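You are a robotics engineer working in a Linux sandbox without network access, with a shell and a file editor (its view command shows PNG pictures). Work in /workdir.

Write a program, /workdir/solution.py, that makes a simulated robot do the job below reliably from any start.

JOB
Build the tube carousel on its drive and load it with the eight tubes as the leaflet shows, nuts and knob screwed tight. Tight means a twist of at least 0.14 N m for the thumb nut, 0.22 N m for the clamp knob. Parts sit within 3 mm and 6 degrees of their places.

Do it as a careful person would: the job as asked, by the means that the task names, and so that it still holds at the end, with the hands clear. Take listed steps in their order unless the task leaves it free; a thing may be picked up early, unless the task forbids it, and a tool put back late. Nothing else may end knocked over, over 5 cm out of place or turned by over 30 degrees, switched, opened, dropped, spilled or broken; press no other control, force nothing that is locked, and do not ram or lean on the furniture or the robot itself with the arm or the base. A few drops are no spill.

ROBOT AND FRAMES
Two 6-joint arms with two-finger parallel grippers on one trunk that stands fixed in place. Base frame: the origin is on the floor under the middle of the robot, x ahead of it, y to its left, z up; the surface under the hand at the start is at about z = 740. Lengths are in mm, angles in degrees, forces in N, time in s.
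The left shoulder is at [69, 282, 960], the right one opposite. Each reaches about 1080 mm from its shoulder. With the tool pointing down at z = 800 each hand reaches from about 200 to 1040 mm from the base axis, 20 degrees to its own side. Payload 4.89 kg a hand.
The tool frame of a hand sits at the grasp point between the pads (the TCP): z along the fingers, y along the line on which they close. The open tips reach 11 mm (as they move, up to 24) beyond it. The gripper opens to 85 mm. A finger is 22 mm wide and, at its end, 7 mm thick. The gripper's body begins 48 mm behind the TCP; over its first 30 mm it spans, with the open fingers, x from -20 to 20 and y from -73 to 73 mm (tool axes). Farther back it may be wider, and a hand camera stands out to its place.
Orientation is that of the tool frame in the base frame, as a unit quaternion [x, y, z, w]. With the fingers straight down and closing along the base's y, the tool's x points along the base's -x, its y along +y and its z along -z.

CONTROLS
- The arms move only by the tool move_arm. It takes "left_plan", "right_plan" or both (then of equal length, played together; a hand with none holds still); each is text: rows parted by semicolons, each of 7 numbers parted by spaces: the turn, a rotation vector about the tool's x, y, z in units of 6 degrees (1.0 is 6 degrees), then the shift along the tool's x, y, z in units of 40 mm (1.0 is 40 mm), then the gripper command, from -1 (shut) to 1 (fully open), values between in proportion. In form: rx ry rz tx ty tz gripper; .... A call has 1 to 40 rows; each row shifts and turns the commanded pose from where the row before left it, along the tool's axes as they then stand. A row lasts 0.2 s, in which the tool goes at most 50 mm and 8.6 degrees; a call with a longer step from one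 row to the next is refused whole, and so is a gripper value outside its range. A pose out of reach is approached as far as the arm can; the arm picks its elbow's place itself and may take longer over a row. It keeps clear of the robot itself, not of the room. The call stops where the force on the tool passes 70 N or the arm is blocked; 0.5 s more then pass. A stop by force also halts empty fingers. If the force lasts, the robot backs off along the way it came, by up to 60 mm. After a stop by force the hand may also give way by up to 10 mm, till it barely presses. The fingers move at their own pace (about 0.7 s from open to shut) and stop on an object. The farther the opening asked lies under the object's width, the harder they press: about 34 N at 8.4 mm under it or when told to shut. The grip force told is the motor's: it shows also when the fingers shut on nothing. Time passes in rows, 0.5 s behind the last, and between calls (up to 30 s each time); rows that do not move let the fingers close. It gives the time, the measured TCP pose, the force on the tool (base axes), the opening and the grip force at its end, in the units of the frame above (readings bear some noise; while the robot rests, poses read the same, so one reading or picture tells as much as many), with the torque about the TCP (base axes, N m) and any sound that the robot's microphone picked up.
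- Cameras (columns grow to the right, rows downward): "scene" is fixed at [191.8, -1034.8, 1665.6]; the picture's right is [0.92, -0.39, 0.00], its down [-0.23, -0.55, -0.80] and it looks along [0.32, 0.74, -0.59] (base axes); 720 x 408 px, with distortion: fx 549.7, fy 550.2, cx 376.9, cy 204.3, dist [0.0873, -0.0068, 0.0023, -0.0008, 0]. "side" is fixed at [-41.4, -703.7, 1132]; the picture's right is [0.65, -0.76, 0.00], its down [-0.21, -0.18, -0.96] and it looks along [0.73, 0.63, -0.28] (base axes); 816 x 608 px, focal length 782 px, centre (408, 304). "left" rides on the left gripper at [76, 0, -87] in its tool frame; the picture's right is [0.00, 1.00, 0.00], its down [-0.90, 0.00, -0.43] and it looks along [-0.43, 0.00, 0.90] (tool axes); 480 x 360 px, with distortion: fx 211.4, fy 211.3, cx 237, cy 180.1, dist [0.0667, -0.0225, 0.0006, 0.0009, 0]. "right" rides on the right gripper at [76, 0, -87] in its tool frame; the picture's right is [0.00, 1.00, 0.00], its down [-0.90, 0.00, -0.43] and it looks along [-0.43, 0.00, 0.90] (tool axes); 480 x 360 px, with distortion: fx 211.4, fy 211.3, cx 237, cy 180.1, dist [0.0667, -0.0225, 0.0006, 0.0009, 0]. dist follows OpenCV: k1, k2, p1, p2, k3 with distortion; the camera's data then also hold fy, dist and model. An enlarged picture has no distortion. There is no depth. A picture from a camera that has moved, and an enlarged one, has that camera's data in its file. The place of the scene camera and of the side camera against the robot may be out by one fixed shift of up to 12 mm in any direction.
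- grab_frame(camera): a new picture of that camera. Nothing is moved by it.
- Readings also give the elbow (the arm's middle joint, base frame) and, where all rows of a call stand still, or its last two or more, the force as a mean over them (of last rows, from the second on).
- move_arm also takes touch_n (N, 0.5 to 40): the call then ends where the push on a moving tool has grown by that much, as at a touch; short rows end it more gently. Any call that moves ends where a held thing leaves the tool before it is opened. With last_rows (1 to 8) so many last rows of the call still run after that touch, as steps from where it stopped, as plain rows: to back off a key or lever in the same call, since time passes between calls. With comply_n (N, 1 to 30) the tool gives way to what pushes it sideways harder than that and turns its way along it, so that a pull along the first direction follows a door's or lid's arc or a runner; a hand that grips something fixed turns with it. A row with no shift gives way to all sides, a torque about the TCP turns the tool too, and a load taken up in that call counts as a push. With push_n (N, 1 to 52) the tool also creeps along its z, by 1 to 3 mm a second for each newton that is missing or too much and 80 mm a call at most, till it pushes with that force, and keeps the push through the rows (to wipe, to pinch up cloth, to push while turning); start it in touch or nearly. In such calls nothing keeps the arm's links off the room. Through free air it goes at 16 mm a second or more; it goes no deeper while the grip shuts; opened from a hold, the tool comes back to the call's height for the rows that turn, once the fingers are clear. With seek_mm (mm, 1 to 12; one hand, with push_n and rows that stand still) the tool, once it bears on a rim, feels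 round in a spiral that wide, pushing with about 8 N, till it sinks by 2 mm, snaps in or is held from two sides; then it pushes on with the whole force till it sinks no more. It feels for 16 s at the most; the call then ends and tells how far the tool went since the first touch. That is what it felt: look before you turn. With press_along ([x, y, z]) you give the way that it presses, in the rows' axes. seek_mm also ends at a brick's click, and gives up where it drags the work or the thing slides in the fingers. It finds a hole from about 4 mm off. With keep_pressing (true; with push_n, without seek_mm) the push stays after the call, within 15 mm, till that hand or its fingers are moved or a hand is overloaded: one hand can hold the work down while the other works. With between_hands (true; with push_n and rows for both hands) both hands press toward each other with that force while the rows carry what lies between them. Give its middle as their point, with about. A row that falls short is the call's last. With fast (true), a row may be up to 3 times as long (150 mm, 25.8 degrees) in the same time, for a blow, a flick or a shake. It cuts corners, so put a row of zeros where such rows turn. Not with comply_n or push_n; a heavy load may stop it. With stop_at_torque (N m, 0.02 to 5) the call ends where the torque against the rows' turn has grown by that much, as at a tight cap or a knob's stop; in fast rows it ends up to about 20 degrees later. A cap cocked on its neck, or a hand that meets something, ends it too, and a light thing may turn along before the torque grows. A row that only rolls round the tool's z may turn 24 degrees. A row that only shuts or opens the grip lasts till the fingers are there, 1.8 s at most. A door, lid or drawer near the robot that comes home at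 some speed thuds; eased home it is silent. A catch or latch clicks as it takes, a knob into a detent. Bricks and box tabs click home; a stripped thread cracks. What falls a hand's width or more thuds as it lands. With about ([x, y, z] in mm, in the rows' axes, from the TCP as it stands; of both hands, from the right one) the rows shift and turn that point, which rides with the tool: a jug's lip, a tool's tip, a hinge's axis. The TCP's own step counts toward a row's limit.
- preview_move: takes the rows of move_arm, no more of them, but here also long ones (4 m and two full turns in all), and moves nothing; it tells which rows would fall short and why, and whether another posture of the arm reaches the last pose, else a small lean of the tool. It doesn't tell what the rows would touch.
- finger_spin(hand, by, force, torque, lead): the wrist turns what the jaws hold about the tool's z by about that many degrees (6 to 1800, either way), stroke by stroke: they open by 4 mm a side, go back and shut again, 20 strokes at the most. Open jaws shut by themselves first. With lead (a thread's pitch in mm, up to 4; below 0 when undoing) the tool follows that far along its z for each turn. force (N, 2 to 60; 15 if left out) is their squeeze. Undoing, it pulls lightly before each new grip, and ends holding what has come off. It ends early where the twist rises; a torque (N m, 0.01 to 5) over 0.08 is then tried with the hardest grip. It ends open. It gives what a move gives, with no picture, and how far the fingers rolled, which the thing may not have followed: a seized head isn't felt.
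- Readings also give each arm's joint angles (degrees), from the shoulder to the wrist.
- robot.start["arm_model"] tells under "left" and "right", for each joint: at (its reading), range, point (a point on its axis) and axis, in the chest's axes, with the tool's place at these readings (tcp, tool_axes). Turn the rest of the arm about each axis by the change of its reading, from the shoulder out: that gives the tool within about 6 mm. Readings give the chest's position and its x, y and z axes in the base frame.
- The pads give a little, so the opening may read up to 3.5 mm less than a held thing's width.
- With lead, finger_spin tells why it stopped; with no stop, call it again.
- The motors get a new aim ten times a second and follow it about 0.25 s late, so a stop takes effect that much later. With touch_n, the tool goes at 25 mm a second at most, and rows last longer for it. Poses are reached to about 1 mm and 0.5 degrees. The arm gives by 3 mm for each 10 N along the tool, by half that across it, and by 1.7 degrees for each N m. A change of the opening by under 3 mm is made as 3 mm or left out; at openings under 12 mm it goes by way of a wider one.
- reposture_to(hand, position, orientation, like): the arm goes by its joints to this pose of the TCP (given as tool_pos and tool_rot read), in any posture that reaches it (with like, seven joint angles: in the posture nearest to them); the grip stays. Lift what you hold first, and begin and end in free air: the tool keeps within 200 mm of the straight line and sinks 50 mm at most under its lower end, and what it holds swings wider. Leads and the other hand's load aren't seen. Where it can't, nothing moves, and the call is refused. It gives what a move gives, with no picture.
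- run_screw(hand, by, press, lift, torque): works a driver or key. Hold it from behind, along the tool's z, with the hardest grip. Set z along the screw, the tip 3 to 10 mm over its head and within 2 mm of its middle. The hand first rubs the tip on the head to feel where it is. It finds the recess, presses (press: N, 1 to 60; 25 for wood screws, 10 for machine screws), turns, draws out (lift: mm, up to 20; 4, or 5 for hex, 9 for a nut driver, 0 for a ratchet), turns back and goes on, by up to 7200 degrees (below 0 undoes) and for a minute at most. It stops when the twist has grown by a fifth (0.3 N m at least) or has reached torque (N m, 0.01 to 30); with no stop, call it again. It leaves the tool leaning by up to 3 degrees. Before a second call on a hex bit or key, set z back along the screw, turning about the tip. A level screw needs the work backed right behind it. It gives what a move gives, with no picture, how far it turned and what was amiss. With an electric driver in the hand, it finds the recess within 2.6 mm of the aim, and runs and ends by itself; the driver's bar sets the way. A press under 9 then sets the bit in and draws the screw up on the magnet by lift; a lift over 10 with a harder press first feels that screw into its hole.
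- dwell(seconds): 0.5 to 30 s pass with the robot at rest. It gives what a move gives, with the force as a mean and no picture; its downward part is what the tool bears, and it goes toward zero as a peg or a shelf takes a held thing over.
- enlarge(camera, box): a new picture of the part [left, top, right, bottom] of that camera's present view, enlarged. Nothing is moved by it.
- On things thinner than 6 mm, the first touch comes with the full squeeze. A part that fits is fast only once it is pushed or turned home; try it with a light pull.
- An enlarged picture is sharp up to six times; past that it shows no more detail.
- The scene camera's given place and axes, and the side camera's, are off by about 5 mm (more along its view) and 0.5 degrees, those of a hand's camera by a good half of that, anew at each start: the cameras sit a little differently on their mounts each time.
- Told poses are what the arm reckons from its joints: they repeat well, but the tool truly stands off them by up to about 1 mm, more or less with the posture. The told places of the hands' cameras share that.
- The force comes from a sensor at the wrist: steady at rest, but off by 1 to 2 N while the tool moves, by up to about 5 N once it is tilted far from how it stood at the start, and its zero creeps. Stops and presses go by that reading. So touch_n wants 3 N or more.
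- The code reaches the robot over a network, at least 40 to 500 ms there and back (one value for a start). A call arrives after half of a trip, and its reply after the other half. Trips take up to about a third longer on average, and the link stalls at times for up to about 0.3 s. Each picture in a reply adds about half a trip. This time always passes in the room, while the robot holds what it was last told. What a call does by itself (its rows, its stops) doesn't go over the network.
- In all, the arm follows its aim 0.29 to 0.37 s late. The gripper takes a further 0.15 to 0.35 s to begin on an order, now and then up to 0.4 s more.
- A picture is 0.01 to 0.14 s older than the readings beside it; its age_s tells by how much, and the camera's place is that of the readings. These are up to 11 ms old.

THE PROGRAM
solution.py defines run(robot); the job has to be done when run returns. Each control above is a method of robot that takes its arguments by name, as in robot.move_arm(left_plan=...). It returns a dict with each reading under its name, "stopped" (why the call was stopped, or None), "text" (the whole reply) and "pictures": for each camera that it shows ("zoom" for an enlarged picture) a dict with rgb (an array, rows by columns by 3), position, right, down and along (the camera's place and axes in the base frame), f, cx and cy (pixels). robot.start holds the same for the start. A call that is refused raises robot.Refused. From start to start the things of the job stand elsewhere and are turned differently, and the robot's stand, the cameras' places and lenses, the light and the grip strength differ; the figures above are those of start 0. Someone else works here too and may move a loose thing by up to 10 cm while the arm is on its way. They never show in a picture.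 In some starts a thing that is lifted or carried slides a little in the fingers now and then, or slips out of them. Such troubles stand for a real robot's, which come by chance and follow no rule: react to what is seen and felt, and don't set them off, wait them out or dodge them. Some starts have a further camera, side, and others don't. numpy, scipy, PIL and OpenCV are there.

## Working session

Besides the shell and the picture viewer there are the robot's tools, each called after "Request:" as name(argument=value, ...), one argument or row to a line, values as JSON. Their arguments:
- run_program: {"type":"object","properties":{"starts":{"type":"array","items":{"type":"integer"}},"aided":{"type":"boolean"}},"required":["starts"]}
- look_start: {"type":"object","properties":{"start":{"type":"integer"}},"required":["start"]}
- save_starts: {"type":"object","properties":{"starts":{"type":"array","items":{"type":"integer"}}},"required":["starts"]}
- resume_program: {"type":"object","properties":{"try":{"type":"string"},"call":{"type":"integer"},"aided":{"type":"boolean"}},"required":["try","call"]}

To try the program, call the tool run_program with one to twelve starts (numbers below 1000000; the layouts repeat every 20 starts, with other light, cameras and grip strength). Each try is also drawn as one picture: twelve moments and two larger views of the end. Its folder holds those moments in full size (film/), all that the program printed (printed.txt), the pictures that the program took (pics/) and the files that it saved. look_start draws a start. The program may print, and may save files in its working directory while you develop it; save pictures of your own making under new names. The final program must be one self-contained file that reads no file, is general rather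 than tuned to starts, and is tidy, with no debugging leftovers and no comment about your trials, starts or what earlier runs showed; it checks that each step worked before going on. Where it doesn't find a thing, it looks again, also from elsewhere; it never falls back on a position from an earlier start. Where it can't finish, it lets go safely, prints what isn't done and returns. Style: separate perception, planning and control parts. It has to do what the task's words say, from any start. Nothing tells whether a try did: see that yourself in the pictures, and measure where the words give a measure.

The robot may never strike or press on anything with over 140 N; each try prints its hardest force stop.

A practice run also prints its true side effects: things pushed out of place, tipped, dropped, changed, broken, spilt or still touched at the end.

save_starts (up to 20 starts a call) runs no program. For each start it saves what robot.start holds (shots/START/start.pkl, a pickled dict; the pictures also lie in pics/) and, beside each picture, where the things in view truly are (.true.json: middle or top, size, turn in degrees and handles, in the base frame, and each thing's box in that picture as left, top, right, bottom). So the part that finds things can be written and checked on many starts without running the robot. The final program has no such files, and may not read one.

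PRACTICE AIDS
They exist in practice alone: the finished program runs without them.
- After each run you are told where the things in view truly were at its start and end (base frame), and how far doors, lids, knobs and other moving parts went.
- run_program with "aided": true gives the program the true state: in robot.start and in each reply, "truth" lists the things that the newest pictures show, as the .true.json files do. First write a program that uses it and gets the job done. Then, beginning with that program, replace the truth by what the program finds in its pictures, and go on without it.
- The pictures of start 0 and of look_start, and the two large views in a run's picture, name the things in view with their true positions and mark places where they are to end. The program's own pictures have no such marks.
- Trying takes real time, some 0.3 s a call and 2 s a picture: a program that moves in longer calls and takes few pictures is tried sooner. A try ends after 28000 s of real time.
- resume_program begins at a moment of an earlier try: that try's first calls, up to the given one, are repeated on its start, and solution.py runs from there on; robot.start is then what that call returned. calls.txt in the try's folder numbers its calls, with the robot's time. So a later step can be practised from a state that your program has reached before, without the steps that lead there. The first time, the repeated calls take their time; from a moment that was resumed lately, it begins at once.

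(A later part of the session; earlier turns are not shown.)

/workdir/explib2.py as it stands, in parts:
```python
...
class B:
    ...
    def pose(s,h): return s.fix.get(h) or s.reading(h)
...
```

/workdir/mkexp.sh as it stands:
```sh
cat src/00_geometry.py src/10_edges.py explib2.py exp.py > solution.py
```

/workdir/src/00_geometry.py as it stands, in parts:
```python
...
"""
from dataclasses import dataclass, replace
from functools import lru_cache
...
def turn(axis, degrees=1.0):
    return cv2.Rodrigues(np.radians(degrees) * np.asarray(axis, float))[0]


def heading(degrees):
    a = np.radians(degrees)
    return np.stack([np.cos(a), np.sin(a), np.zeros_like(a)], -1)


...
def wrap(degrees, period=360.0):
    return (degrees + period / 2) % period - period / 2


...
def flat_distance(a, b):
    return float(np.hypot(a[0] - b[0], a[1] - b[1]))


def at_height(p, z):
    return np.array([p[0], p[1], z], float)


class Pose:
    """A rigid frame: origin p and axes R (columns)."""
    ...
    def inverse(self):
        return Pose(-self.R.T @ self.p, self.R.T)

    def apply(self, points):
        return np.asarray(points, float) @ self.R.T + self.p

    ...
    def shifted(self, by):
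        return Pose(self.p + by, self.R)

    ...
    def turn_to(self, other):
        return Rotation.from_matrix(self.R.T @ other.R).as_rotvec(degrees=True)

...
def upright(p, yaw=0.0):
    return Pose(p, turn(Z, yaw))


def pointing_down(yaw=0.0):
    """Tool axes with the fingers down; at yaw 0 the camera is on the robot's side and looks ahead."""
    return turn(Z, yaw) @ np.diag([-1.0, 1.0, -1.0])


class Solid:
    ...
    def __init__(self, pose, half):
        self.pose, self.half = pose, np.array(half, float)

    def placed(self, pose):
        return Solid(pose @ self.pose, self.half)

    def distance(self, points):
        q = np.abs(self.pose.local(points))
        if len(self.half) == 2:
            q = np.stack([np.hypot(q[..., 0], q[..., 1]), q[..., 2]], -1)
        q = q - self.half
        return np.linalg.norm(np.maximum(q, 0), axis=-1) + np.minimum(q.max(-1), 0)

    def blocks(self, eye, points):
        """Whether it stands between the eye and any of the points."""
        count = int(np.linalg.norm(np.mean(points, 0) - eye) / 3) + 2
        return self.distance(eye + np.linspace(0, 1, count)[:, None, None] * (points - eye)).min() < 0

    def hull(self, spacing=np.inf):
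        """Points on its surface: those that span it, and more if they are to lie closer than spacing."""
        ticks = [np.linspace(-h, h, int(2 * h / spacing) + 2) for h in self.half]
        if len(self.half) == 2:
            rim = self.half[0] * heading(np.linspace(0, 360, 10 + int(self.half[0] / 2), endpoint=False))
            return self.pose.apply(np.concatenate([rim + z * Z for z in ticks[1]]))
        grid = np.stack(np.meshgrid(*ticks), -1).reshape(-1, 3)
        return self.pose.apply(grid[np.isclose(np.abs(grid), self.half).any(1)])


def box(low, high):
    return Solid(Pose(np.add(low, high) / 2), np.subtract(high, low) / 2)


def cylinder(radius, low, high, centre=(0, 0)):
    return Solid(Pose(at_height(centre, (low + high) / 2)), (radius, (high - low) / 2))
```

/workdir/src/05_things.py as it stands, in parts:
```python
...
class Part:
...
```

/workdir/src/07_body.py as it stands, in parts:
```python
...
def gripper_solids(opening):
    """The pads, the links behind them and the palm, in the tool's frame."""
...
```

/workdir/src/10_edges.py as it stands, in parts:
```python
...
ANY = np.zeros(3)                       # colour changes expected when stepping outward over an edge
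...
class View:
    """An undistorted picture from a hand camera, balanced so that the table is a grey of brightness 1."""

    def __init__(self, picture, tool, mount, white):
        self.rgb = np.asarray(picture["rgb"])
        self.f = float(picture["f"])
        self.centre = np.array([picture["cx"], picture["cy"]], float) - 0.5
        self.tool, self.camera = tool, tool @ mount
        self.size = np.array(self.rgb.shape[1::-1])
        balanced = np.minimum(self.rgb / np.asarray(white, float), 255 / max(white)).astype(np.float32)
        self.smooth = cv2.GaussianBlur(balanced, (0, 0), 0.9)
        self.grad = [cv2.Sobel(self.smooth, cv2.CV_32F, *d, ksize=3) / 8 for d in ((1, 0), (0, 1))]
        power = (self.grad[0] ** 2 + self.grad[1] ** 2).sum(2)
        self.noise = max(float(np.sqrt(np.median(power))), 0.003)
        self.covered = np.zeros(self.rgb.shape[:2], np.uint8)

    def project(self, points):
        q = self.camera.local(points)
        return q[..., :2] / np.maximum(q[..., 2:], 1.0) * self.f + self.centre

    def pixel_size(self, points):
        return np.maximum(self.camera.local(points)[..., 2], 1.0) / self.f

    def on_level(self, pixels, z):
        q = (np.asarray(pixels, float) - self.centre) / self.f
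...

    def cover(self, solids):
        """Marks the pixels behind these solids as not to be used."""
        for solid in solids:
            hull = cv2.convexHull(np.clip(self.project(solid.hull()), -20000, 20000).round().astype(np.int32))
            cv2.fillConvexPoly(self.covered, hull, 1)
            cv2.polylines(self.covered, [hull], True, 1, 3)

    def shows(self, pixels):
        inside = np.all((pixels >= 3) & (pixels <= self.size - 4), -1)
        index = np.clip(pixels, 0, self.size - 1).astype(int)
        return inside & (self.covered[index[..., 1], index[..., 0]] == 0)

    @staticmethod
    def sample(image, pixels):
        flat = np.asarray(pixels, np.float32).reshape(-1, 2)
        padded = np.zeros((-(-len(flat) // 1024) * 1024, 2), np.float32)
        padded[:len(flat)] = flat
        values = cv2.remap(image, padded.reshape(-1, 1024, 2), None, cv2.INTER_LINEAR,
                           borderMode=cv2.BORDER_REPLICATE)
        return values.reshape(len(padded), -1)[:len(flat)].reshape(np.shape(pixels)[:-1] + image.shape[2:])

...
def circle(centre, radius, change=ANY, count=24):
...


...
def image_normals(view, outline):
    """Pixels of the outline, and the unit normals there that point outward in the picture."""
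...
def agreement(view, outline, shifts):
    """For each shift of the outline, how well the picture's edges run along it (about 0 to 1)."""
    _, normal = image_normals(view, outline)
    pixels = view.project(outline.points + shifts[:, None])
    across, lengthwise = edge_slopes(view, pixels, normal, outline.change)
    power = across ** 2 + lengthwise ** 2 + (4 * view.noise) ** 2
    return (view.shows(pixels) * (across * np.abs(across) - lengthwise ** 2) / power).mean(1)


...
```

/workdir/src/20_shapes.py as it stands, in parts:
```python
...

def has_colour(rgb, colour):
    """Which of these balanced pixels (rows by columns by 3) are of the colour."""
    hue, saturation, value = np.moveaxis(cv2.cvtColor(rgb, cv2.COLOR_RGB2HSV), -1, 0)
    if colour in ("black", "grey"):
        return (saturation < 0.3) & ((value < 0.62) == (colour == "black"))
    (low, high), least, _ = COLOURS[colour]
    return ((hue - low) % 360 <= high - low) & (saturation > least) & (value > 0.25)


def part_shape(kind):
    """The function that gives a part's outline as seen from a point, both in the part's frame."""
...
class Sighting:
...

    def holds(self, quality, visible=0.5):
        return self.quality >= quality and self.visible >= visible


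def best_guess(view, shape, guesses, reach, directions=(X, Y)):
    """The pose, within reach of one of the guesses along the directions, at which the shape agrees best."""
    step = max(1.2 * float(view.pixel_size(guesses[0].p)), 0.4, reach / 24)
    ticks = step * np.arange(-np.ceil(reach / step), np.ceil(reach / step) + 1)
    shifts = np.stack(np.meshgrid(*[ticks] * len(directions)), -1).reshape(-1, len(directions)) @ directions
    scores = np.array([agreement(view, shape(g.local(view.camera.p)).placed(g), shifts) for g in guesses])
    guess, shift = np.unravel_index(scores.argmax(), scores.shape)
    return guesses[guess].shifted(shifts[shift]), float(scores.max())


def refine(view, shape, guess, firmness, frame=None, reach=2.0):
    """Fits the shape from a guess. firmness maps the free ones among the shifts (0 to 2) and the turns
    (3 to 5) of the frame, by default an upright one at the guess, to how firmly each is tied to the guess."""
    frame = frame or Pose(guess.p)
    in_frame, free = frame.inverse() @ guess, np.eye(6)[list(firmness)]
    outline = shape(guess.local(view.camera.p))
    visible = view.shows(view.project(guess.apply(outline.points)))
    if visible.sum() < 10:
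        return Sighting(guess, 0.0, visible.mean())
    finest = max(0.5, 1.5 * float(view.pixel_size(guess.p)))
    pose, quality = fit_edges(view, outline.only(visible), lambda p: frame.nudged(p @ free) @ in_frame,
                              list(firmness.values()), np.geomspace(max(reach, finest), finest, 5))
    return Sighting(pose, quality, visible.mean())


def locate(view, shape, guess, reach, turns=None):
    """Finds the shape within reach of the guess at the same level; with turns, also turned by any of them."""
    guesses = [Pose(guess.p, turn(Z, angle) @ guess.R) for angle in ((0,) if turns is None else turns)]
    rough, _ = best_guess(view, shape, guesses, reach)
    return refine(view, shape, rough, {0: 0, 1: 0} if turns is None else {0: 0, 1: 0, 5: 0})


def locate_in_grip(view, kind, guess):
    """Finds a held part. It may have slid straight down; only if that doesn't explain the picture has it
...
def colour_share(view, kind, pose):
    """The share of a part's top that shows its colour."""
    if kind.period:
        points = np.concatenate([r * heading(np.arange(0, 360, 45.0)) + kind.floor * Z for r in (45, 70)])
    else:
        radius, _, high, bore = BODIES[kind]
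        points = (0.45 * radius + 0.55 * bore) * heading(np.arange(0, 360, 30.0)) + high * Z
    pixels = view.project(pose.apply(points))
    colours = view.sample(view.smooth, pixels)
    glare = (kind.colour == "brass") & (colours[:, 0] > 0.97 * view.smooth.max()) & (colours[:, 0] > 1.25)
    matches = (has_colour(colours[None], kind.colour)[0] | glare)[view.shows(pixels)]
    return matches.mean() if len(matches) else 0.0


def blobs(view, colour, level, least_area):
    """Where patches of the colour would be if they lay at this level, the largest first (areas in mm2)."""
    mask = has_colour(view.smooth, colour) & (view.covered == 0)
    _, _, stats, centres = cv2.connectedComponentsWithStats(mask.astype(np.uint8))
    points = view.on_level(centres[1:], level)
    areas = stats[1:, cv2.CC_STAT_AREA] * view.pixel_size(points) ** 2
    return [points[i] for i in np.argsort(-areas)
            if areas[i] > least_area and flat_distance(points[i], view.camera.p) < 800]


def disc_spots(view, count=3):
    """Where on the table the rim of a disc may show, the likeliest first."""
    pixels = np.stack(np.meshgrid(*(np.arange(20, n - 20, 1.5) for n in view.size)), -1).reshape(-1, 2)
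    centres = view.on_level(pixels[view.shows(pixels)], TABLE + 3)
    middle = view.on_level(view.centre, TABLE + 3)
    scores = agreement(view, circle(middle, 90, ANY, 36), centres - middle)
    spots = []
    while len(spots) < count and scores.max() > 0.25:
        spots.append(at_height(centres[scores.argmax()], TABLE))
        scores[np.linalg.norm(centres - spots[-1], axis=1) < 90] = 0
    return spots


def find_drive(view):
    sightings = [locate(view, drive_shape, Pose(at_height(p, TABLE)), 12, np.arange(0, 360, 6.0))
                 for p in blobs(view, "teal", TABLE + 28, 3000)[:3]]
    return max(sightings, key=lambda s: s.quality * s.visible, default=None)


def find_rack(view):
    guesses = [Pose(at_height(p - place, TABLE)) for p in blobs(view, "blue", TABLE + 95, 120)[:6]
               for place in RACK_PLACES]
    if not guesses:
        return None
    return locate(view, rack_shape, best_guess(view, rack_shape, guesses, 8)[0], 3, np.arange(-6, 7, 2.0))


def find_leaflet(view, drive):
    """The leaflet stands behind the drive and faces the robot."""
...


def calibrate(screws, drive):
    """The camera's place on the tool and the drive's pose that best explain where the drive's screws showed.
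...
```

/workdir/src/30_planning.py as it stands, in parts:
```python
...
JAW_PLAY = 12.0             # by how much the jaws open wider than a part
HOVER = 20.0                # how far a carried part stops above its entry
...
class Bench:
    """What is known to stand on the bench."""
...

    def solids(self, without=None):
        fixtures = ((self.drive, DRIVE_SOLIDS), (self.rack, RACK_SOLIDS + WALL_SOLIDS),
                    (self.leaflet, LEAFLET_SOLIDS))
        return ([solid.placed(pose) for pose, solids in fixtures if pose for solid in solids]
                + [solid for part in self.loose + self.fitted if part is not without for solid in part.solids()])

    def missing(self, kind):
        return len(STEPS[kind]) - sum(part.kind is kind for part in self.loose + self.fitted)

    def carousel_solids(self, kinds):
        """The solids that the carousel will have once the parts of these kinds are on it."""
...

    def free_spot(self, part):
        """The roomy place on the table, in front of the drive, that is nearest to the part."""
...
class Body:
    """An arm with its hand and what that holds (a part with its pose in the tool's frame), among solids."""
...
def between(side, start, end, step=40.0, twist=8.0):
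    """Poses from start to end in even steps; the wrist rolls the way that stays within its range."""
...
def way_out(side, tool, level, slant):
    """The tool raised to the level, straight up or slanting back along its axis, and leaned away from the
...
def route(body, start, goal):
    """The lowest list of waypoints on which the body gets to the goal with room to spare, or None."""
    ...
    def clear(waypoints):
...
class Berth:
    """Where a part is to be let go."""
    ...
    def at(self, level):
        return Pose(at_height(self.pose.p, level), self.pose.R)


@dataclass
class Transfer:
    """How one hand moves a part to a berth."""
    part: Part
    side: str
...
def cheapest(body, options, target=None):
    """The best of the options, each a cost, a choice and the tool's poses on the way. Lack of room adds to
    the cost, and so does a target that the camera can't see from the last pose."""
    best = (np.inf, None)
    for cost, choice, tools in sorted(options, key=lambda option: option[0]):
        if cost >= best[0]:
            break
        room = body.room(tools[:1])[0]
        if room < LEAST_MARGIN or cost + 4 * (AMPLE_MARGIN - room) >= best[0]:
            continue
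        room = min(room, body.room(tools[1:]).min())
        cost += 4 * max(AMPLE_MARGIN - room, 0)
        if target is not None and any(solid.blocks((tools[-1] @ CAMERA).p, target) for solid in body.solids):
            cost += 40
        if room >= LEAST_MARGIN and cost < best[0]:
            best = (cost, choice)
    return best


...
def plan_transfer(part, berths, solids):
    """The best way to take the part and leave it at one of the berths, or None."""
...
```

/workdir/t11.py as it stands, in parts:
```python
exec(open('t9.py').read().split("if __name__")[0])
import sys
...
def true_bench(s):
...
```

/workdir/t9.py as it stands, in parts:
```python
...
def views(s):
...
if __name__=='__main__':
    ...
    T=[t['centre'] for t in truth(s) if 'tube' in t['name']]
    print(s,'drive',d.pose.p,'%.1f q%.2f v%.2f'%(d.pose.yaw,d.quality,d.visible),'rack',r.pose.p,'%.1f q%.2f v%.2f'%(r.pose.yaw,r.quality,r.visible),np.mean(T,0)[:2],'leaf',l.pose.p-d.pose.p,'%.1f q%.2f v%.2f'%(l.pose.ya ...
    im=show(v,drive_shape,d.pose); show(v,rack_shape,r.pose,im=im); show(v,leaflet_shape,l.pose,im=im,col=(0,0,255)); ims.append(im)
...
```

```bash
cd /workdir && python3 - <<'EOF'
p='src/00_geometry.py'; s=open(p).read()
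a=s.index('    def blocks('); b=s.index('    def hull(')
s=s[:a]+'''    def blocks(self, eye, points):
        """For each point, whether the solid stands between it and the eye."""
        start = self.pose.local(eye)
        ray = self.pose.local(points) - start + 1e-9
        flat = slice(2 if self.round else 0, 3)
        half = self.half[1:] if self.round else self.half
        bounds = (np.array([-half, half])[:, None] - start[flat]) / ray[:, flat]
        enter, leave = bounds.min(0).max(1), bounds.max(0).min(1)
        if self.round:
            power = (ray[:, :2] ** 2).sum(1)
            nearest = -(ray[:, :2] @ start[:2]) / power
            spread = np.sqrt(np.maximum(nearest ** 2 - (start[:2] @ start[:2] - self.half[0] ** 2) / power, 0))
            enter, leave = np.maximum(enter, nearest - spread), np.minimum(leave, nearest + spread)
        return np.maximum(enter, 0) < np.minimum(leave, 1)

'''+s[b:]
s=s.replace("        self.pose, self.half = pose, np.array(half, float)\n","        self.pose, self.half, self.round = pose, np.array(half, float), len(half) == 2\n")
s=s.replace("if len(self.half) == 2:","if self.round:")
open(p,'w').write(s)

p='src/10_edges.py'; s=open(p).read()
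s=s.replace('''    """An undistorted picture from a hand camera, balanced so that the table is a grey of brightness 1."""

    def __init__(self, picture, tool, mount, white):
''','''    """An undistorted picture from a hand camera, balanced so that the table is a grey of brightness 1,
    with the solids that may hide what is looked for."""

    def __init__(self, picture, tool, mount, white, solids=()):
''')
s=s.replace("        self.covered = np.zeros(self.rgb.shape[:2], np.uint8)\n","")
s=s.replace("        self.tool, self.camera = tool, tool @ mount\n","        self.tool, self.camera, self.solids = tool, tool @ mount, solids\n")
a=s.index('    def cover('); b=s.index('    @staticmethod')
s=s[:a]+'''    def shows(self, pixels):
        return np.all((pixels >= 3) & (pixels <= self.size - 4), -1)

    def sees(self, points):
        seen = self.shows(self.project(points))
        for solid in self.solids:
            seen &= ~solid.blocks(self.camera.p, points)
        return seen

'''+s[b:]
s=s.replace('''    _, normal = image_normals(view, outline)
    pixels = view.project(outline.points + shifts[:, None])
''','''    _, normal = image_normals(view, outline)
    pixels = view.project(outline.points + shifts[:, None])
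''')
s=s.replace("/ power).mean(1)","/ power).sum(1)")
s=s.replace("how well the picture's edges run along it (about 0 to 1).","about how many of its points have an edge running along them.")
open(p,'w').write(s)

p='src/20_shapes.py'; s=open(p).read()
s=s.replace('''    scores = np.array([agreement(view, shape(g.local(view.camera.p)).placed(g), shifts) for g in guesses])
    guess, shift = np.unravel_index(scores.argmax(), scores.shape)
    return guesses[guess].shifted(shifts[shift]), float(scores.max())
''','''    outlines = (shape(guess.local(view.camera.p)).placed(guess) for guess in guesses)
    scores = np.array([agreement(view, outline, shifts) for outline in outlines])
    guess, shift = np.unravel_index(scores.argmax(), scores.shape)
    return guesses[guess].shifted(shifts[shift])
''')
s=s.replace("rough, _ = best_guess","rough = best_guess").replace("guesses, 8)[0]","guesses, 8)")
s=s.replace("visible = view.shows(view.project(guess.apply(outline.points)))","visible = view.sees(guess.apply(outline.points))")
s=s.replace('''    pixels = view.project(pose.apply(points))
    colours = view.sample(view.smooth, pixels)
''','''    points = pose.apply(points)
    colours = view.sample(view.smooth, view.project(points))
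''').replace("[view.shows(pixels)]\n    return matches","[view.sees(points)]\n    return matches")
a=s.index('def blobs('); b=s.index('def find_drive')
s=s[:a]+'''def blobs(view, colour, level, least_area):
    """Where patches of the colour would be if they lay at this level, the largest first (areas in mm2)."""
    _, _, stats, centres = cv2.connectedComponentsWithStats(has_colour(view.smooth, colour).astype(np.uint8))
    points = view.on_level(centres[1:], level)
    areas = stats[1:, cv2.CC_STAT_AREA] * view.pixel_size(points) ** 2
    return [points[i] for i in np.argsort(-areas)
            if areas[i] > least_area and flat_distance(points[i], view.camera.p) < 600]


def disc_spots(view):
    """Where on the table the rim of a disc may show, the likeliest first."""
    pixels = np.stack(np.meshgrid(*(np.arange(20, n - 20, 1.5) for n in view.size)), -1).reshape(-1, 2)
    centres = view.on_level(pixels, TABLE + 3)
    centres = centres[view.sees(centres)]
    middle = view.on_level(view.centre, TABLE + 3)
    scores = agreement(view, circle(middle, 90, ANY, 36), centres - middle) / 36
    spots = []
    while len(spots) < 3 and scores.max(initial=0) > 0.25:
        spots.append(at_height(centres[scores.argmax()], TABLE))
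        scores[np.linalg.norm(centres - spots[-1], axis=1) < 90] = 0
    return spots


'''+s[b:]
open(p,'w').write(s)
p='src/30_planning.py'; s=open(p).read()
s=s.replace("any(solid.blocks((tools[-1] @ CAMERA).p, target) for solid in body.solids)","any(solid.blocks((tools[-1] @ CAMERA).p, target)[0] for solid in body.solids)")
s=s.replace('''    def missing(self, kind):''','''    def holds(self, point):
        """Whether the point lies over the table, between its front edge and the walls."""
        return self.rack.local(point)[0] > TABLE_FRONT and all(
            solid.placed(self.rack).distance(point) > 0 for solid in WALL_SOLIDS)

    def missing(self, kind):''')
open(p,'w').write(s)
EOF
cat > src/40_control.py <<'EOF'
# ======================================================================================
# CONTROL: the hands
# ======================================================================================

WAITING = {"left": (400, 330, 1060), "right": (400, -380, 1060)}
STROKE = 320.0              # the wrist's roll in one stroke of spinning a nut down


class Setback(Exception):
    """Something didn't go as planned; after a new look the step can be tried again."""


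class Hand:
    """One arm with its gripper and its camera."""

    def __init__(self, robot, side, bench):
        self.robot, self.side, self.bench = robot, side, bench
        self.lens = robot.start["pictures"][side]
        self.mount, self.white = CAMERA, None
        self.bias = np.zeros(3)     # from the tool's reading to its steadier place as the pictures tell it
        self.drive = None           # where this hand finds the drive
        self.load = None            # the part that it holds, with its pose in the tool's frame
        self.asked = WIDE_OPEN
        self.read(robot.start)

    def read(self, reply):
        axes = Rotation.from_quat(reply[f"{self.side}_tool_rot"]).as_matrix()
        self.pose = Pose(reply[f"{self.side}_tool_pos"] + self.bias, axes)
        self.opening = reply[f"{self.side}_width"]

    @property
    def held_pose(self):
        return self.pose @ self.load.pose

    def solids(self):
        opening = max(self.opening, self.load.kind.grip_width if self.load else 0) + 1
        return [solid.placed(self.pose) for solid in gripper_solids(opening)]

    def look(self, points=None, solids=()):
        """A picture, enlarged on the points if there are any; the solids and the fingers may be in the way."""
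        size = np.array(self.lens["rgb"].shape[1::-1], float)
        middle = half = size / 2
        if points is not None:
            local = (self.pose @ self.mount).local(points)
            rays = np.clip(local[:, :2] / np.maximum(local[:, 2:], 20), -1.2, 1.2)
            rays *= 1 + np.polyval([*self.lens["dist"][1::-1], 0], (rays ** 2).sum(1, keepdims=True))
            pixels = np.clip(rays * self.lens["f"] + (self.lens["cx"], self.lens["cy"]), 0, size)
            half = half * np.clip(((np.ptp(pixels, axis=0) + 8) / size).max(), 1 / 6, 1)
            middle = np.clip((pixels.min(0) + pixels.max(0)) / 2, half, size - half)
        corners = [int(round(n)) for n in (*(middle - half), *(middle + half))]
        picture = self.robot.enlarge(camera=self.side, box=corners)["pictures"]["zoom"]
        axes = Rotation.from_matrix(np.array([picture[name] for name in ("right", "down", "along")]).T)
        told = Pose(picture["position"], axes.as_matrix()) @ CAMERA.inverse()
        self.bias += 0.4 * (told.p - self.pose.p)
        self.pose = told
        if self.white is None:
            self.white = table_colour(picture["rgb"])
        return View(picture, told, self.mount, self.white, [*solids, *self.solids()])

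    def follow(self, tools, **options):
        """Takes the tool through these poses, one for each row. Tells why it was stopped, if it was."""
        rows = [" ".join(f"{n:.5f}" for n in (*a.turn_to(b) / 6, *a.local(b.p) / 40, 2 * self.asked / WIDE_OPEN - 1))
                for a, b in zip([self.pose] + tools, tools)]
        for first in range(0, len(rows), 40):
            reply = self.robot.move_arm(**{f"{self.side}_plan": ";".join(rows[first:first + 40])}, **options)
            self.read(reply)
            if self.load and self.opening < self.load.kind.grip_width - 4.5:
                name, self.load = self.load.kind.name, None
                raise Setback(f"the {name} slipped out of the fingers")
            if reply["stopped"]:
                return reply["stopped"]
        return None

    def move(self, *waypoints):
        """Goes through free air from waypoint to waypoint, and comes to rest at each."""
        tools = [self.pose]
        for waypoint in waypoints:
            leg = between(self.side, tools[-1], waypoint, 32 if self.load else 45)
            if len(leg) > 1 or waypoint is waypoints[-1] or np.linalg.norm(waypoint.p - tools[-1].p) > 2:
                tools += leg + [waypoint] * 2
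        stopped = self.follow(tools[1:])
        if stopped:
            raise Setback(f"the {self.side} arm was stopped: {stopped}")

    def travel(self, goal, opening=None):
        """Goes to the goal round what stands on the bench, its fingers opening as asked on the way."""
        self.asked = self.asked if opening is None else opening
        body = Body(self.side, self.load.kind.grip_width if self.load else self.asked, self.bench.solids(), self.load)
        waypoints = route(body, self.pose, goal)
        if waypoints is None:
            raise Setback(f"the {self.side} hand has no clear way to {goal.p.round()}")
        self.move(*waypoints)

    def wait_aside(self):
        place = Pose(WAITING[self.side], pointing_down())
        if np.linalg.norm(self.pose.p - place.p) > 10:
            self.travel(place, WIDE_OPEN)

    def feel(self, *legs, force=8.0):
        """Goes slowly along the legs, each a pose and a step, and tells whether it touched something."""
        tools = [self.pose]
        for goal, step in legs:
            tools += between(self.side, tools[-1], goal, step)
        return bool(self.follow(tools[1:], touch_n=force))

    def seek(self):
        """Feels round for the opening while pressing down lightly, and sinks into it."""
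        self.follow([self.pose] * 2, push_n=10, seek_mm=4, press_along=list(-self.pose.R[2]))

    def set_jaws(self, opening):
        self.asked = float(np.clip(opening, 0, WIDE_OPEN))
        self.follow([self.pose])

    def grip(self, kind, squeeze):
        self.set_jaws(kind.grip_width - squeeze)
        if not -4.5 < self.opening - kind.grip_width < 2.5:
            raise Setback(f"the fingers closed to {self.opening} mm, not on the {kind.name}")

    def release(self):
        width, self.load = self.load.kind.grip_width, None
        self.set_jaws(width + JAW_PLAY)

    def roll(self, degrees, advance=0.0, **options):
        """Rolls the tool about its axis, clockwise seen from behind, while it advances along it."""
        count = int(abs(degrees) / 23.5) + 1
        step, tools = Pose(advance / count * Z, turn(Z, degrees / count)), [self.pose]
        for _ in range(count):
            tools.append(tools[-1] @ step)
        return self.follow(tools[1:], **options)

    def spin_down(self, kind, centre, strokes):
        """Runs a nut or knob down its thread in long, light strokes. The wrist starts rolled fully back."""
        for _ in range(strokes):
            self.grip(kind, 4)
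            resisted = self.roll(Arm(self.side, self.pose).roll + STROKE / 2, stop_at_torque=0.1)
            self.set_jaws(kind.grip_width + 9)
            centre = centre - kind.pitch * STROKE / 360 * Z
            if resisted:
                break
            self.roll(Arm(self.side, self.pose).roll - STROKE / 2)
            self.follow([Pose(centre, pointing_down(self.pose.yaw + 180))])

    def tighten(self, kind):
        """Turns the nut or knob between the open fingers until it is tight; tells whether it got so."""
        for _ in range(4):
            reply = self.robot.finger_spin(hand=self.side, by=720, lead=kind.pitch, torque=kind.torque)
            self.read(reply)
            self.asked = min(self.opening, WIDE_OPEN)
            if "rose to the torque" in reply["text"]:
                return True
        return False


EOF
cat > src/45_scout.py <<'EOF'
# ======================================================================================
# LOOKING ROUND: where the hands go to see, and what is concluded
# ======================================================================================

OVERVIEWS = ((620, 20, 1060), (520, 200, 1100), (520, -60, 1100), (680, 120, 1100))
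STATIONS = {"left": ((170, 330), (0, 320), (-240, 300), (-100, 30)),        # ahead of and beside the drive
            "right": ((0, -280), (-240, -280), (170, -330), (60, -30))}
STATION_LEVEL = 1080.0
CALIBRATION = ((0, 1040), (110, 915), (0, 915), (-110, 915))                # the tool's yaw and level


class Scout:
    """Finds the things of the job with the hands' cameras, and keeps the bench's record of them true."""

    def __init__(self, hands, bench):
        self.hands, self.bench = hands, bench

    def engage(self, side):
        """The hand of that side, once the other one is out of its way."""
        for hand in self.hands.values():
            if hand.side != side:
                hand.wait_aside()
        return self.hands[side]

    def take_stock(self):
        for side in ("right", "left"):
            self.hands[side].wait_aside()
            self.hands[side].look()
        self.find_fixtures(self.engage("left"))
        for side in SIDES:
            hand = self.engage(side)
            self.calibrate_hand(hand)
            if side == "left":
                self.bench.drive = hand.drive
                self.find_fixtures(hand)
                self.find_tubes(hand)
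            for station in STATIONS[side][:3]:
                if any(self.bench.missing(kind) > 0 for kind in STEPS):
                    self.scan_from(hand, station)

    def find_fixtures(self, hand):
        bench = self.bench
        for place in OVERVIEWS:
            hand.travel(Pose(place, pointing_down()), WIDE_OPEN)
            view = hand.look()
            drive, rack = find_drive(view), find_rack(view)
            if drive and rack and drive.holds(0.4) and rack.holds(0.25, 0.4):
                leaflet = find_leaflet(view, drive.pose)
                if leaflet.holds(0.3, 0.2):
                    bench.drive, bench.leaflet = hand.drive or drive.pose, leaflet.pose
                    bench.rack = Pose(rack.pose.p, bench.drive.R)
                    return
        raise Setback("the drive, the rack and the leaflet aren't to be seen")

    def calibrate_hand(self, hand):
        """Learns from the drive's four screws how the camera sits on the hand, and where the drive is."""
        drive, seen = self.bench.drive, []
        for yaw, level in CALIBRATION:
            hand.travel(Pose(at_height(drive.p, level), pointing_down(yaw)), WIDE_OPEN)
            for number, screw in enumerate(drive.apply(SCREWS)):
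                view = hand.look(screw + 12 * heading([45, 135, 225, 315]))
                sighting = locate(view, screw_shape, Pose(screw), 9)
                if sighting.holds(0.4, 0.9):
                    seen.append((view, number, sighting.pose.p))
        if len(seen) < 9:
            raise Setback("the drive's screws aren't to be seen")
        mount, drive, error = calibrate(seen, drive)
        if error > 0.5:
            raise Setback(f"the {hand.side} camera's pictures don't agree with one another")
        hand.mount, hand.drive = mount, drive

    def find_tubes(self, hand):
        bench = self.bench
        hand.travel(Pose(at_height(bench.rack.p, 1020), pointing_down()), WIDE_OPEN)
        view = hand.look(bench.rack.apply(box((-55, -110, 35), (55, 110, 105)).hull()))
        bench.rack = Pose(locate(view, rack_shape, bench.rack, 8).pose.p, bench.rack.R)
        for place in bench.rack.apply(RACK_PLACES):
            kind = max(TUBES, key=lambda kind: colour_share(view, kind, Pose(place)))
            if colour_share(view, kind, Pose(place)) > 0.4:
                bench.loose.append(Part(kind, Pose(place)))

    def scan_from(self, hand, station, yaw=0.0):
        place = at_height(self.bench.drive.apply((*station, 0)), STATION_LEVEL)
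        hand.travel(way_out(hand.side, Pose(place, pointing_down(yaw)), STATION_LEVEL, False), WIDE_OPEN)
        self.scan(hand)

    def scan(self, hand):
        """Strikes from the record the loose parts that have gone from view, and enters new ones."""
        bench = self.bench
        view = hand.look()
        for part in [part for part in bench.loose if part.standing and part.kind not in TUBES]:
            view.solids = bench.solids(without=part) + hand.solids()
            if (view.sees(part.solids()[0].hull()).all() and colour_share(view, part.kind, part.pose) < 0.3
                    and not self.sight(hand, part, 6)):
                bench.loose.remove(part)
        for kinds, spots in candidates(view, [kind for kind in STEPS if bench.missing(kind) > 0]):
            for spot in spots:
                view.solids = bench.solids() + hand.solids()
                if bench.holds(spot) and view.sees(spot[None])[0]:
                    self.identify(hand, spot, kinds)

    def identify(self, hand, spot, kinds):
        reach = max(kind.radius for kind in kinds) + 22
        view = hand.look(cylinder(reach, TABLE, TABLE + max(kind.height for kind in kinds), spot).hull(),
                         self.bench.solids())
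        part = recognise(view, spot, kinds)
        if part and all(np.linalg.norm(part.middle - other.middle) > 12 for other in self.bench.loose):
            self.bench.loose.append(part)

    def search(self, kind):
        """Looks the bench over, from more and more sides, until a loose part of the kind is known."""
        for yaw in (0, 70, -70):
            for side in SIDES:
                for station in STATIONS[side]:
                    if any(part.kind is kind for part in self.bench.loose):
                        return
                    with suppress(Setback):
                        self.scan_from(self.engage(side), station, yaw)
        if not any(part.kind is kind for part in self.bench.loose):
            raise Setback(f"no {kind.name} is to be seen")

    def view_of(self, hand, part, reach):
        points = np.concatenate([solid.hull() for solid in part.solids()])
        load = Part(hand.load.kind, hand.held_pose).solids() if hand.load else []
        return hand.look(np.concatenate([points + reach * way for way in (X, -X, Y, -Y)]),
                         self.bench.solids(without=part) + load)

    def sight(self, hand, part, reach):
        """Measures anew where the part is; tells whether it is within reach of where it was thought to be."""
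        view = self.view_of(hand, part, reach)
        sighting = locate(view, part_shape(part.kind), part.pose, reach, (-6, -3, 0, 3, 6) if part.kind.period else None)
        if not is_part(view, part.kind, sighting):
            return False
        part.pose = sighting.pose
        return True

    def sight_load(self, hand):
        """Measures anew how the held part sits in the fingers."""
        kind = hand.load.kind
        points = np.concatenate([solid.hull() for solid in Part(kind, hand.held_pose).solids()])
        view = hand.look(np.concatenate([points + 4 * Z, points - 16 * Z]))
        sighting = locate_in_grip(view, kind, hand.held_pose)
        if not sighting.holds(0.3, 0.3):
            raise Setback(f"the {kind.name} isn't in the fingers as it should be")
        hand.load.pose = hand.pose.inverse() @ sighting.pose

    def carousel_frame(self, hand):
        """The frame, on the table, of what is built so far: by its uppermost disc, if that can be seen."""
        discs = [part for part in self.bench.fitted if part.kind.period]
        if not discs:
            return hand.drive
        disc = discs[-1]
        seen = not hand.load.kind.period and self.sight(hand, disc, 2)
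        return upright(at_height(disc.pose.p if seen else hand.drive.p, TABLE),
                       hand.drive.yaw + wrap(disc.pose.yaw - hand.drive.yaw, disc.kind.period))


EOF
cat > src/50_job.py <<'EOF'
# ======================================================================================
# THE JOB
# ======================================================================================

ATTEMPTS = 6


class Job:
    def __init__(self, robot):
        self.bench = Bench()
        self.hands = {side: Hand(robot, side, self.bench) for side in SIDES}
        self.scout = Scout(self.hands, self.bench)
        self.working = self.hands["left"]
        self.open_spots = {kind: list(spots) for kind, spots in STEPS.items()}

    def carry_out(self):
        self.scout.take_stock()
        for step, kind in enumerate(STEPS):
            if kind.period:
                self.clear_footprint(list(STEPS)[:step], kind)
            while self.open_spots[kind]:
                self.persist(self.install, kind)

    def persist(self, action, *arguments):
        for attempts_left in reversed(range(ATTEMPTS)):
            try:
                return action(*arguments)
            except Setback as trouble:
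                if not attempts_left:
                    raise
                print(f"Trying again: {trouble}.")
                with suppress(Setback):
                    self.regroup()

    def regroup(self):
        """Gets the working hand empty and clear, and looks at how things lie round it now."""
        hand = self.working
        self.empty(hand)
        self.scout.scan(hand)
        hand.travel(way_out(hand.side, Pose(hand.pose.p, pointing_down()), 1000, False), WIDE_OPEN)
        self.scout.scan(hand)

    def empty(self, hand):
        if not hand.load:
            hand.set_jaws(max(hand.asked, hand.opening + 8))
        hand.feel((way_out(hand.side, hand.pose, min(hand.pose.p[2] + 70, 980), False), 5), force=20)
        if hand.load:
            part = Part(hand.load.kind, hand.held_pose)
            berth = self.table_berth(part)
            self.put(hand, part, replace(berth, pose=upright(berth.pose.p, part.pose.yaw)))
            self.withdraw(hand, berth)

    def berths(self, kind):
        drive = self.bench.drive
        return [Berth(drive @ Pose(spot + (kind.seat + kind.glide + kind.thread) * Z), TABLE + kind.entry, spot)
                for spot in self.open_spots[kind]]

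    def table_berth(self, part):
        return Berth(Pose(self.bench.free_spot(part)), TABLE)

    def clear_footprint(self, done, disc):
        """Moves aside the parts that would be hard to get at once this disc is on the drive."""
        later = [kind for kind in STEPS if kind not in done and kind is not disc]
        for part in [part for part in self.bench.loose if part.kind in later and part.kind not in TUBES]:
            if flat_distance(part.pose.p, self.bench.drive.p) > 190:
                continue
            others = [solid for other in self.bench.loose if other is not part and other.kind in later
                      for solid in other.solids()]
            built = Bench.fixtures(self.bench) + self.bench.carousel_solids(list(STEPS)[:list(STEPS).index(part.kind)])
            plan = plan_transfer(part, self.berths(part.kind), others + built)
            if plan is None or plan.cost > 60:
                try:
                    self.set_aside(part)
                except Setback as trouble:
                    print(f"Left for later: {trouble}.")
                    self.regroup()

    def set_aside(self, part):
        plan = plan_transfer(part, [self.table_berth(part)], self.bench.solids(without=part))
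        if plan is None:
            raise Setback(f"the {part.kind.name} can't be got at")
        hand = self.pick(plan)
        self.put(hand, part, plan.berth)
        self.withdraw(hand, plan.berth)

    def install(self, kind):
        """Takes a loose part of the kind to one of its places on the carousel."""
        bench = self.bench
        self.scout.search(kind)
        parts = [part for part in bench.loose if part.kind is kind]
        plans = (plan_transfer(part, self.berths(kind), bench.solids(without=part)) for part in parts)
        plan = next(filter(None, plans), None)
        if plan is None:
            return self.set_aside(parts[0])
        part, hand = plan.part, self.pick(plan)
        berth = self.put(hand, part, plan.berth)
        if kind.thread:
            self.screw_down(hand, part, berth)
        self.withdraw(hand, berth)
        self.confirm(hand, part, berth)

    def pick(self, plan):
        part, kind = plan.part, plan.part.kind
        hand = self.working = self.scout.engage(plan.side)
        hand.travel((part.pose @ plan.grip).shifted(plan.lift), kind.grip_width + JAW_PLAY)
        if not self.scout.sight(hand, part, 8):
            self.bench.loose.remove(part)
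            raise Setback(f"the {kind.name} isn't where it was seen")
        tool = part.pose @ plan.grip
        if hand.feel((tool.shifted(0.85 * plan.lift), 5), (tool.shifted(0.1 * plan.lift), 5), (tool, 2)):
            if np.linalg.norm(hand.pose.p - tool.p) > 3:
                raise Setback(f"the fingers met something on their way to the {kind.name}")
        hand.grip(kind, kind.squeeze)
        self.scout.sight(hand, part, 3)
        self.bench.loose.remove(part)
        hand.load = Part(kind, hand.pose.inverse() @ part.pose)
        if hand.feel((hand.pose.shifted(plan.lift), 5), force=25):
            hand.release()
            raise Setback(f"the {kind.name} doesn't come free")
        return hand

    def put(self, hand, part, berth):
        """Lowers the held part into the berth and lets it go there. Returns the berth as it was found."""
        kind = part.kind
        hand.travel(berth.at(berth.entry + HOVER) @ hand.load.pose.inverse())
        for twist in (0, 0, 1.2, -1.2) if kind.period else (0, 0, 0):
            self.scout.sight_load(hand)
            if berth.spot is not None:
                berth = berth.within(self.scout.carousel_frame(hand), kind)
            if self.lower(hand, replace(berth, pose=berth.pose @ Pose(R=turn(Z, twist)))):
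                part.pose = berth.pose
                hand.release()
                self.bench.loose.append(part)
                return berth
            hand.feel((hand.pose.shifted((berth.entry + HOVER - hand.held_pose.p[2]) * Z), 5), force=25)
        raise Setback(f"the {kind.name} doesn't go into its place")

    def lower(self, hand, berth):
        """Lowers the held part by touch, and tells whether it got all the way down."""
        kind, grip, rest = hand.load.kind, hand.load.pose.inverse(), berth.pose.p[2]
        end = rest if kind.glide and berth.spot is not None else rest - 3

        def sink(berth):
            legs = [(berth.at(level) @ grip, step) for level, step in ((berth.entry - 3, 2), (rest + 4, 5), (end, 1.5))
                    if end <= level < hand.held_pose.p[2] and (step != 5 or level < berth.entry - 3)]
            if legs:
                hand.feel(*legs)
            return hand.held_pose.p[2] < rest + 2

        hand.move(berth.at(berth.entry + 5) @ grip)
        if sink(berth):
            return True
        if berth.spot is None:
            return False
        blocked_at = hand.held_pose.p[2]
        hand.seek()
        return hand.held_pose.p[2] < blocked_at - 1.5 and sink(replace(berth, pose=Pose(at_height(hand.held_pose.p, rest), hand.held_pose.R)))

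    def withdraw(self, hand, berth):
        hand.move(hand.pose.shifted(max(berth.entry + HOVER - berth.pose.p[2], 45) * Z))

    def screw_down(self, hand, part, berth):
        """Takes the nut or knob afresh, right on its axis, spins it down and tightens it."""
        kind = part.kind
        level = berth.pose.p[2] + kind.grip_level + kind.grip_depth
        hand.move(hand.pose.shifted(25 * Z))
        above = Pose(at_height(part.pose.p, level + 25), pointing_down())
        hand.travel(Pose(above.p, pointing_down(Arm(hand.side, above).bearing + STROKE / 2)))
        if not self.scout.sight(hand, part, 3):
            raise Setback(f"the {kind.name} didn't stay on its thread")
        centre = at_height(part.pose.p, level)
        hand.feel((Pose(centre, hand.pose.R), 4))
        hand.spin_down(kind, centre, int((360 * kind.thread / kind.pitch - 200) / STROKE))
        hand.roll(Arm(hand.side, hand.pose).roll)
        if not hand.tighten(kind):
            raise Setback(f"the {kind.name} doesn't get tight")

    def confirm(self, hand, part, berth):
        """Checks by eye that the part sits in its place, and enters it as fitted."""
        kind = part.kind
        seat = part.pose = berth.at(TABLE + kind.seat)
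        if not self.scout.sight(hand, part, 5) or flat_distance(part.pose.p, seat.p) > (4 if kind in TUBES else 2.2):
            raise Setback(f"the {kind.name} doesn't sit in its place")
        self.bench.loose.remove(part)
        self.bench.fitted.append(part)
        self.open_spots[kind] = [spot for spot in self.open_spots[kind] if spot is not berth.spot]

    def stand_down(self):
        """Lets go safely, and takes both hands clear."""
        with suppress(Setback):
            if self.working.load:
                self.empty(self.working)
        for hand in self.hands.values():
            with suppress(Setback):
                hand.wait_aside()

    def undone(self):
        return ", ".join(f"{len(spots)} x {kind.name}" for kind, spots in self.open_spots.items() if spots)


def run(robot):
    job = Job(robot)
    try:
        job.carry_out()
        print("The carousel is built, tightened and loaded.")
    except (Setback, robot.Refused) as trouble:
        print(f"Stopped: {trouble}. Not fitted: {job.undone()}.")
    job.stand_down()
EOF
python3 - <<'EOF'
p='/workdir/src/30_planning.py'; s=open(p).read()
a=s.index('    def solids(self, without=None):'); b=s.index('    def holds(')
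s=s[:a]+'''    def fixtures(self):
        known = ((self.drive, DRIVE_SOLIDS), (self.rack, RACK_SOLIDS + WALL_SOLIDS), (self.leaflet, LEAFLET_SOLIDS))
        return [solid.placed(pose) for pose, solids in known if pose for solid in solids]

    def solids(self, without=None):
        parts = [part for part in self.loose + self.fitted if part is not without]
        return self.fixtures() + [solid for part in parts for solid in part.solids()]

'''+s[b:]
s=s.replace('''        return Pose(at_height(self.pose.p, level), self.pose.R)
''','''        return Pose(at_height(self.pose.p, level), self.pose.R)

    def within(self, carousel, kind):
        """The same berth on a carousel that was measured to stand in this frame."""
        yaw = self.pose.yaw + (wrap(carousel.yaw - self.pose.yaw, kind.period) if kind.period else 0)
        return replace(self, pose=upright(at_height(carousel.apply(self.spot), self.pose.p[2]), yaw))
''')
open(p,'w').write(s)
p='/workdir/src/50_job.py'; s=open(p).read()
s=s.replace("Bench.fixtures(self.bench)","self.bench.fixtures()")
open(p,'w').write(s)
p='/workdir/src/20_shapes.py'; s=open(p).read()
s=s.replace('''def has_colour(''','''def table_colour(rgb):
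    """The table's colour in a picture whose upper middle shows little else."""
    rows, columns = rgb.shape[:2]
    return np.median(rgb[rows // 9:rows // 2, columns // 4:3 * columns // 4].reshape(-1, 3), 0)


def has_colour(''')
s=s.replace('''def find_drive(''','''def candidates(view, kinds):
    """Groups of kinds that look alike from afar, each with the places where one of them may be."""
    discs = [kind for kind in kinds if kind.period]
    if discs:
        yield discs, [spot + 3 * Z for spot in disc_spots(view)]
    for colour in dict.fromkeys(kind.colour for kind in kinds if not kind.period):
        alike = [kind for kind in STEPS if kind.colour == colour]
        yield alike, blobs(view, colour, TABLE + min(alike[0].height, 40) / 2 + 2, 50)


def is_part(view, kind, sighting):
    return sighting.holds(0.35, 0.3) and colour_share(view, kind, sighting.pose) > 0.5


def recognise(view, spot, kinds):
    """The part, of one of these kinds, that stands on the table near the spot, or None."""
    found = []
    for kind in kinds:
        turns = np.arange(0, kind.period, 3.0) if kind.period else None
        sighting = locate(view, part_shape(kind), Pose(at_height(spot, TABLE)), 6 if kind.period else 14, turns)
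        if is_part(view, kind, sighting):
            found.append((sighting.quality, Part(kind, sighting.pose)))
    return max(found, key=lambda entry: entry[0])[1] if found else None


def find_drive(''')
open(p,'w').write(s)
EOF
sed -i 's/^from dataclasses import dataclass, replace$/from contextlib import suppress\nfrom dataclasses import dataclass, replace/' src/00_geometry.py
cat > t12.py <<'EOF'
exec(open('t11.py').read().split("if __name__")[0].replace("if __name__","#"))
# offline survey: wide pictures for candidates, the logged part pictures in place of live zooms
for s in map(int,sys.argv[1:]):
    V=views(s); b=true_bench(s); T=[p for p in b.loose if p.kind not in TUBES]; b.loose=[p for p in b.loose if p.kind in TUBES]
    v=V['left','4full']; hs=lambda v:[x.placed(v.tool) for x in gripper_solids(86)]
    v.solids=hs(v); l=find_leaflet(v,b.drive); r=find_rack(v); d=find_drive(v)
    print(s,'leaflet',l.pose.p-b.leaflet.p,'%.1f q%.2f v%.2f'%(l.pose.yaw-b.leaflet.yaw,l.quality,l.visible),'rack',r.pose.p-b.rack.p,'q%.2f v%.2f'%(r.quality,r.visible),'drive q%.2f'%d.quality,end=' ')
    rej=[]
    for h,t in (('left','2'),('left','1'),('left','0'),('right','1'),('right','0'),('right','2')):
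        v=V[h,t+'full']; v.solids=b.solids()+hs(v)
        for kinds,spots in candidates(v,[k for k in STEPS if b.missing(k)>0]):
            for spot in spots:
                v.solids=b.solids()+hs(v)
                if b.holds(spot) and v.sees(spot[None])[0]:
                    z=max((V[h,t+k] for k in ('a','b','c','full')),key=lambda z:z.shows(z.project(cylinder(kinds[0].radius+5,740,780,spot).hull())).mean()*1000+z.f/10)
                    z.solids=b.solids()+hs(z); p=recognise(z,spot,kinds)
                    if p and all(np.linalg.norm(p.middle-o.middle)>12 for o in b.loose): b.loose.append(p)
                    elif not p: rej.append((h[0]+t,kinds[0].colour,*spot[:2].astype(int).tolist()))
    print('missing',{k.name:b.missing(k) for k in STEPS if b.missing(k)},'not matched',[(t.kind.name,t.pose.p[:2]) for t in T if not any(p.kind is t.kind and flat_distance(p.pose.p,t.pose.p)<9 for p in b.loose)],'rej',rej)
EOF
(python3 t12.py 0 1 2 3 4 5 6 7 8 9 > /tmp/a.txt 2>&1 & python3 t12.py 10 11 12 13 14 15 16 17 18 19 > /tmp/b.txt 2>&1; wait); cat /tmp/a.txt /tmp/b.txt | cut -c1-420
```

```text
Traceback (most recent call last):
  File "/workdir/t12.py", line 1, in <module>
    exec(open('t11.py').read().split("if __name__")[0].replace("if __name__","#"))
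    ~~~~^^^^^^^^^^^^^^^^^^^^^^^^^^^^^^^^^^^^^^^^^^^^^^^^^^^^^^^^^^^^^^^^^^^^^^^^^^
  File "<string>", line 1
    exec(open('t9.py').read().split("
                                    ^
SyntaxError: unterminated string literal (detected at line 1)
Traceback (most recent call last):
  File "/workdir/t12.py", line 1, in <module>
    exec(open('t11.py').read().split("if __name__")[0].replace("if __name__","#"))
    ~~~~^^^^^^^^^^^^^^^^^^^^^^^^^^^^^^^^^^^^^^^^^^^^^^^^^^^^^^^^^^^^^^^^^^^^^^^^^^
  File "<string>", line 1
    exec(open('t9.py').read().split("
                                    ^
SyntaxError: unterminated string literal (detected at line 1)
```

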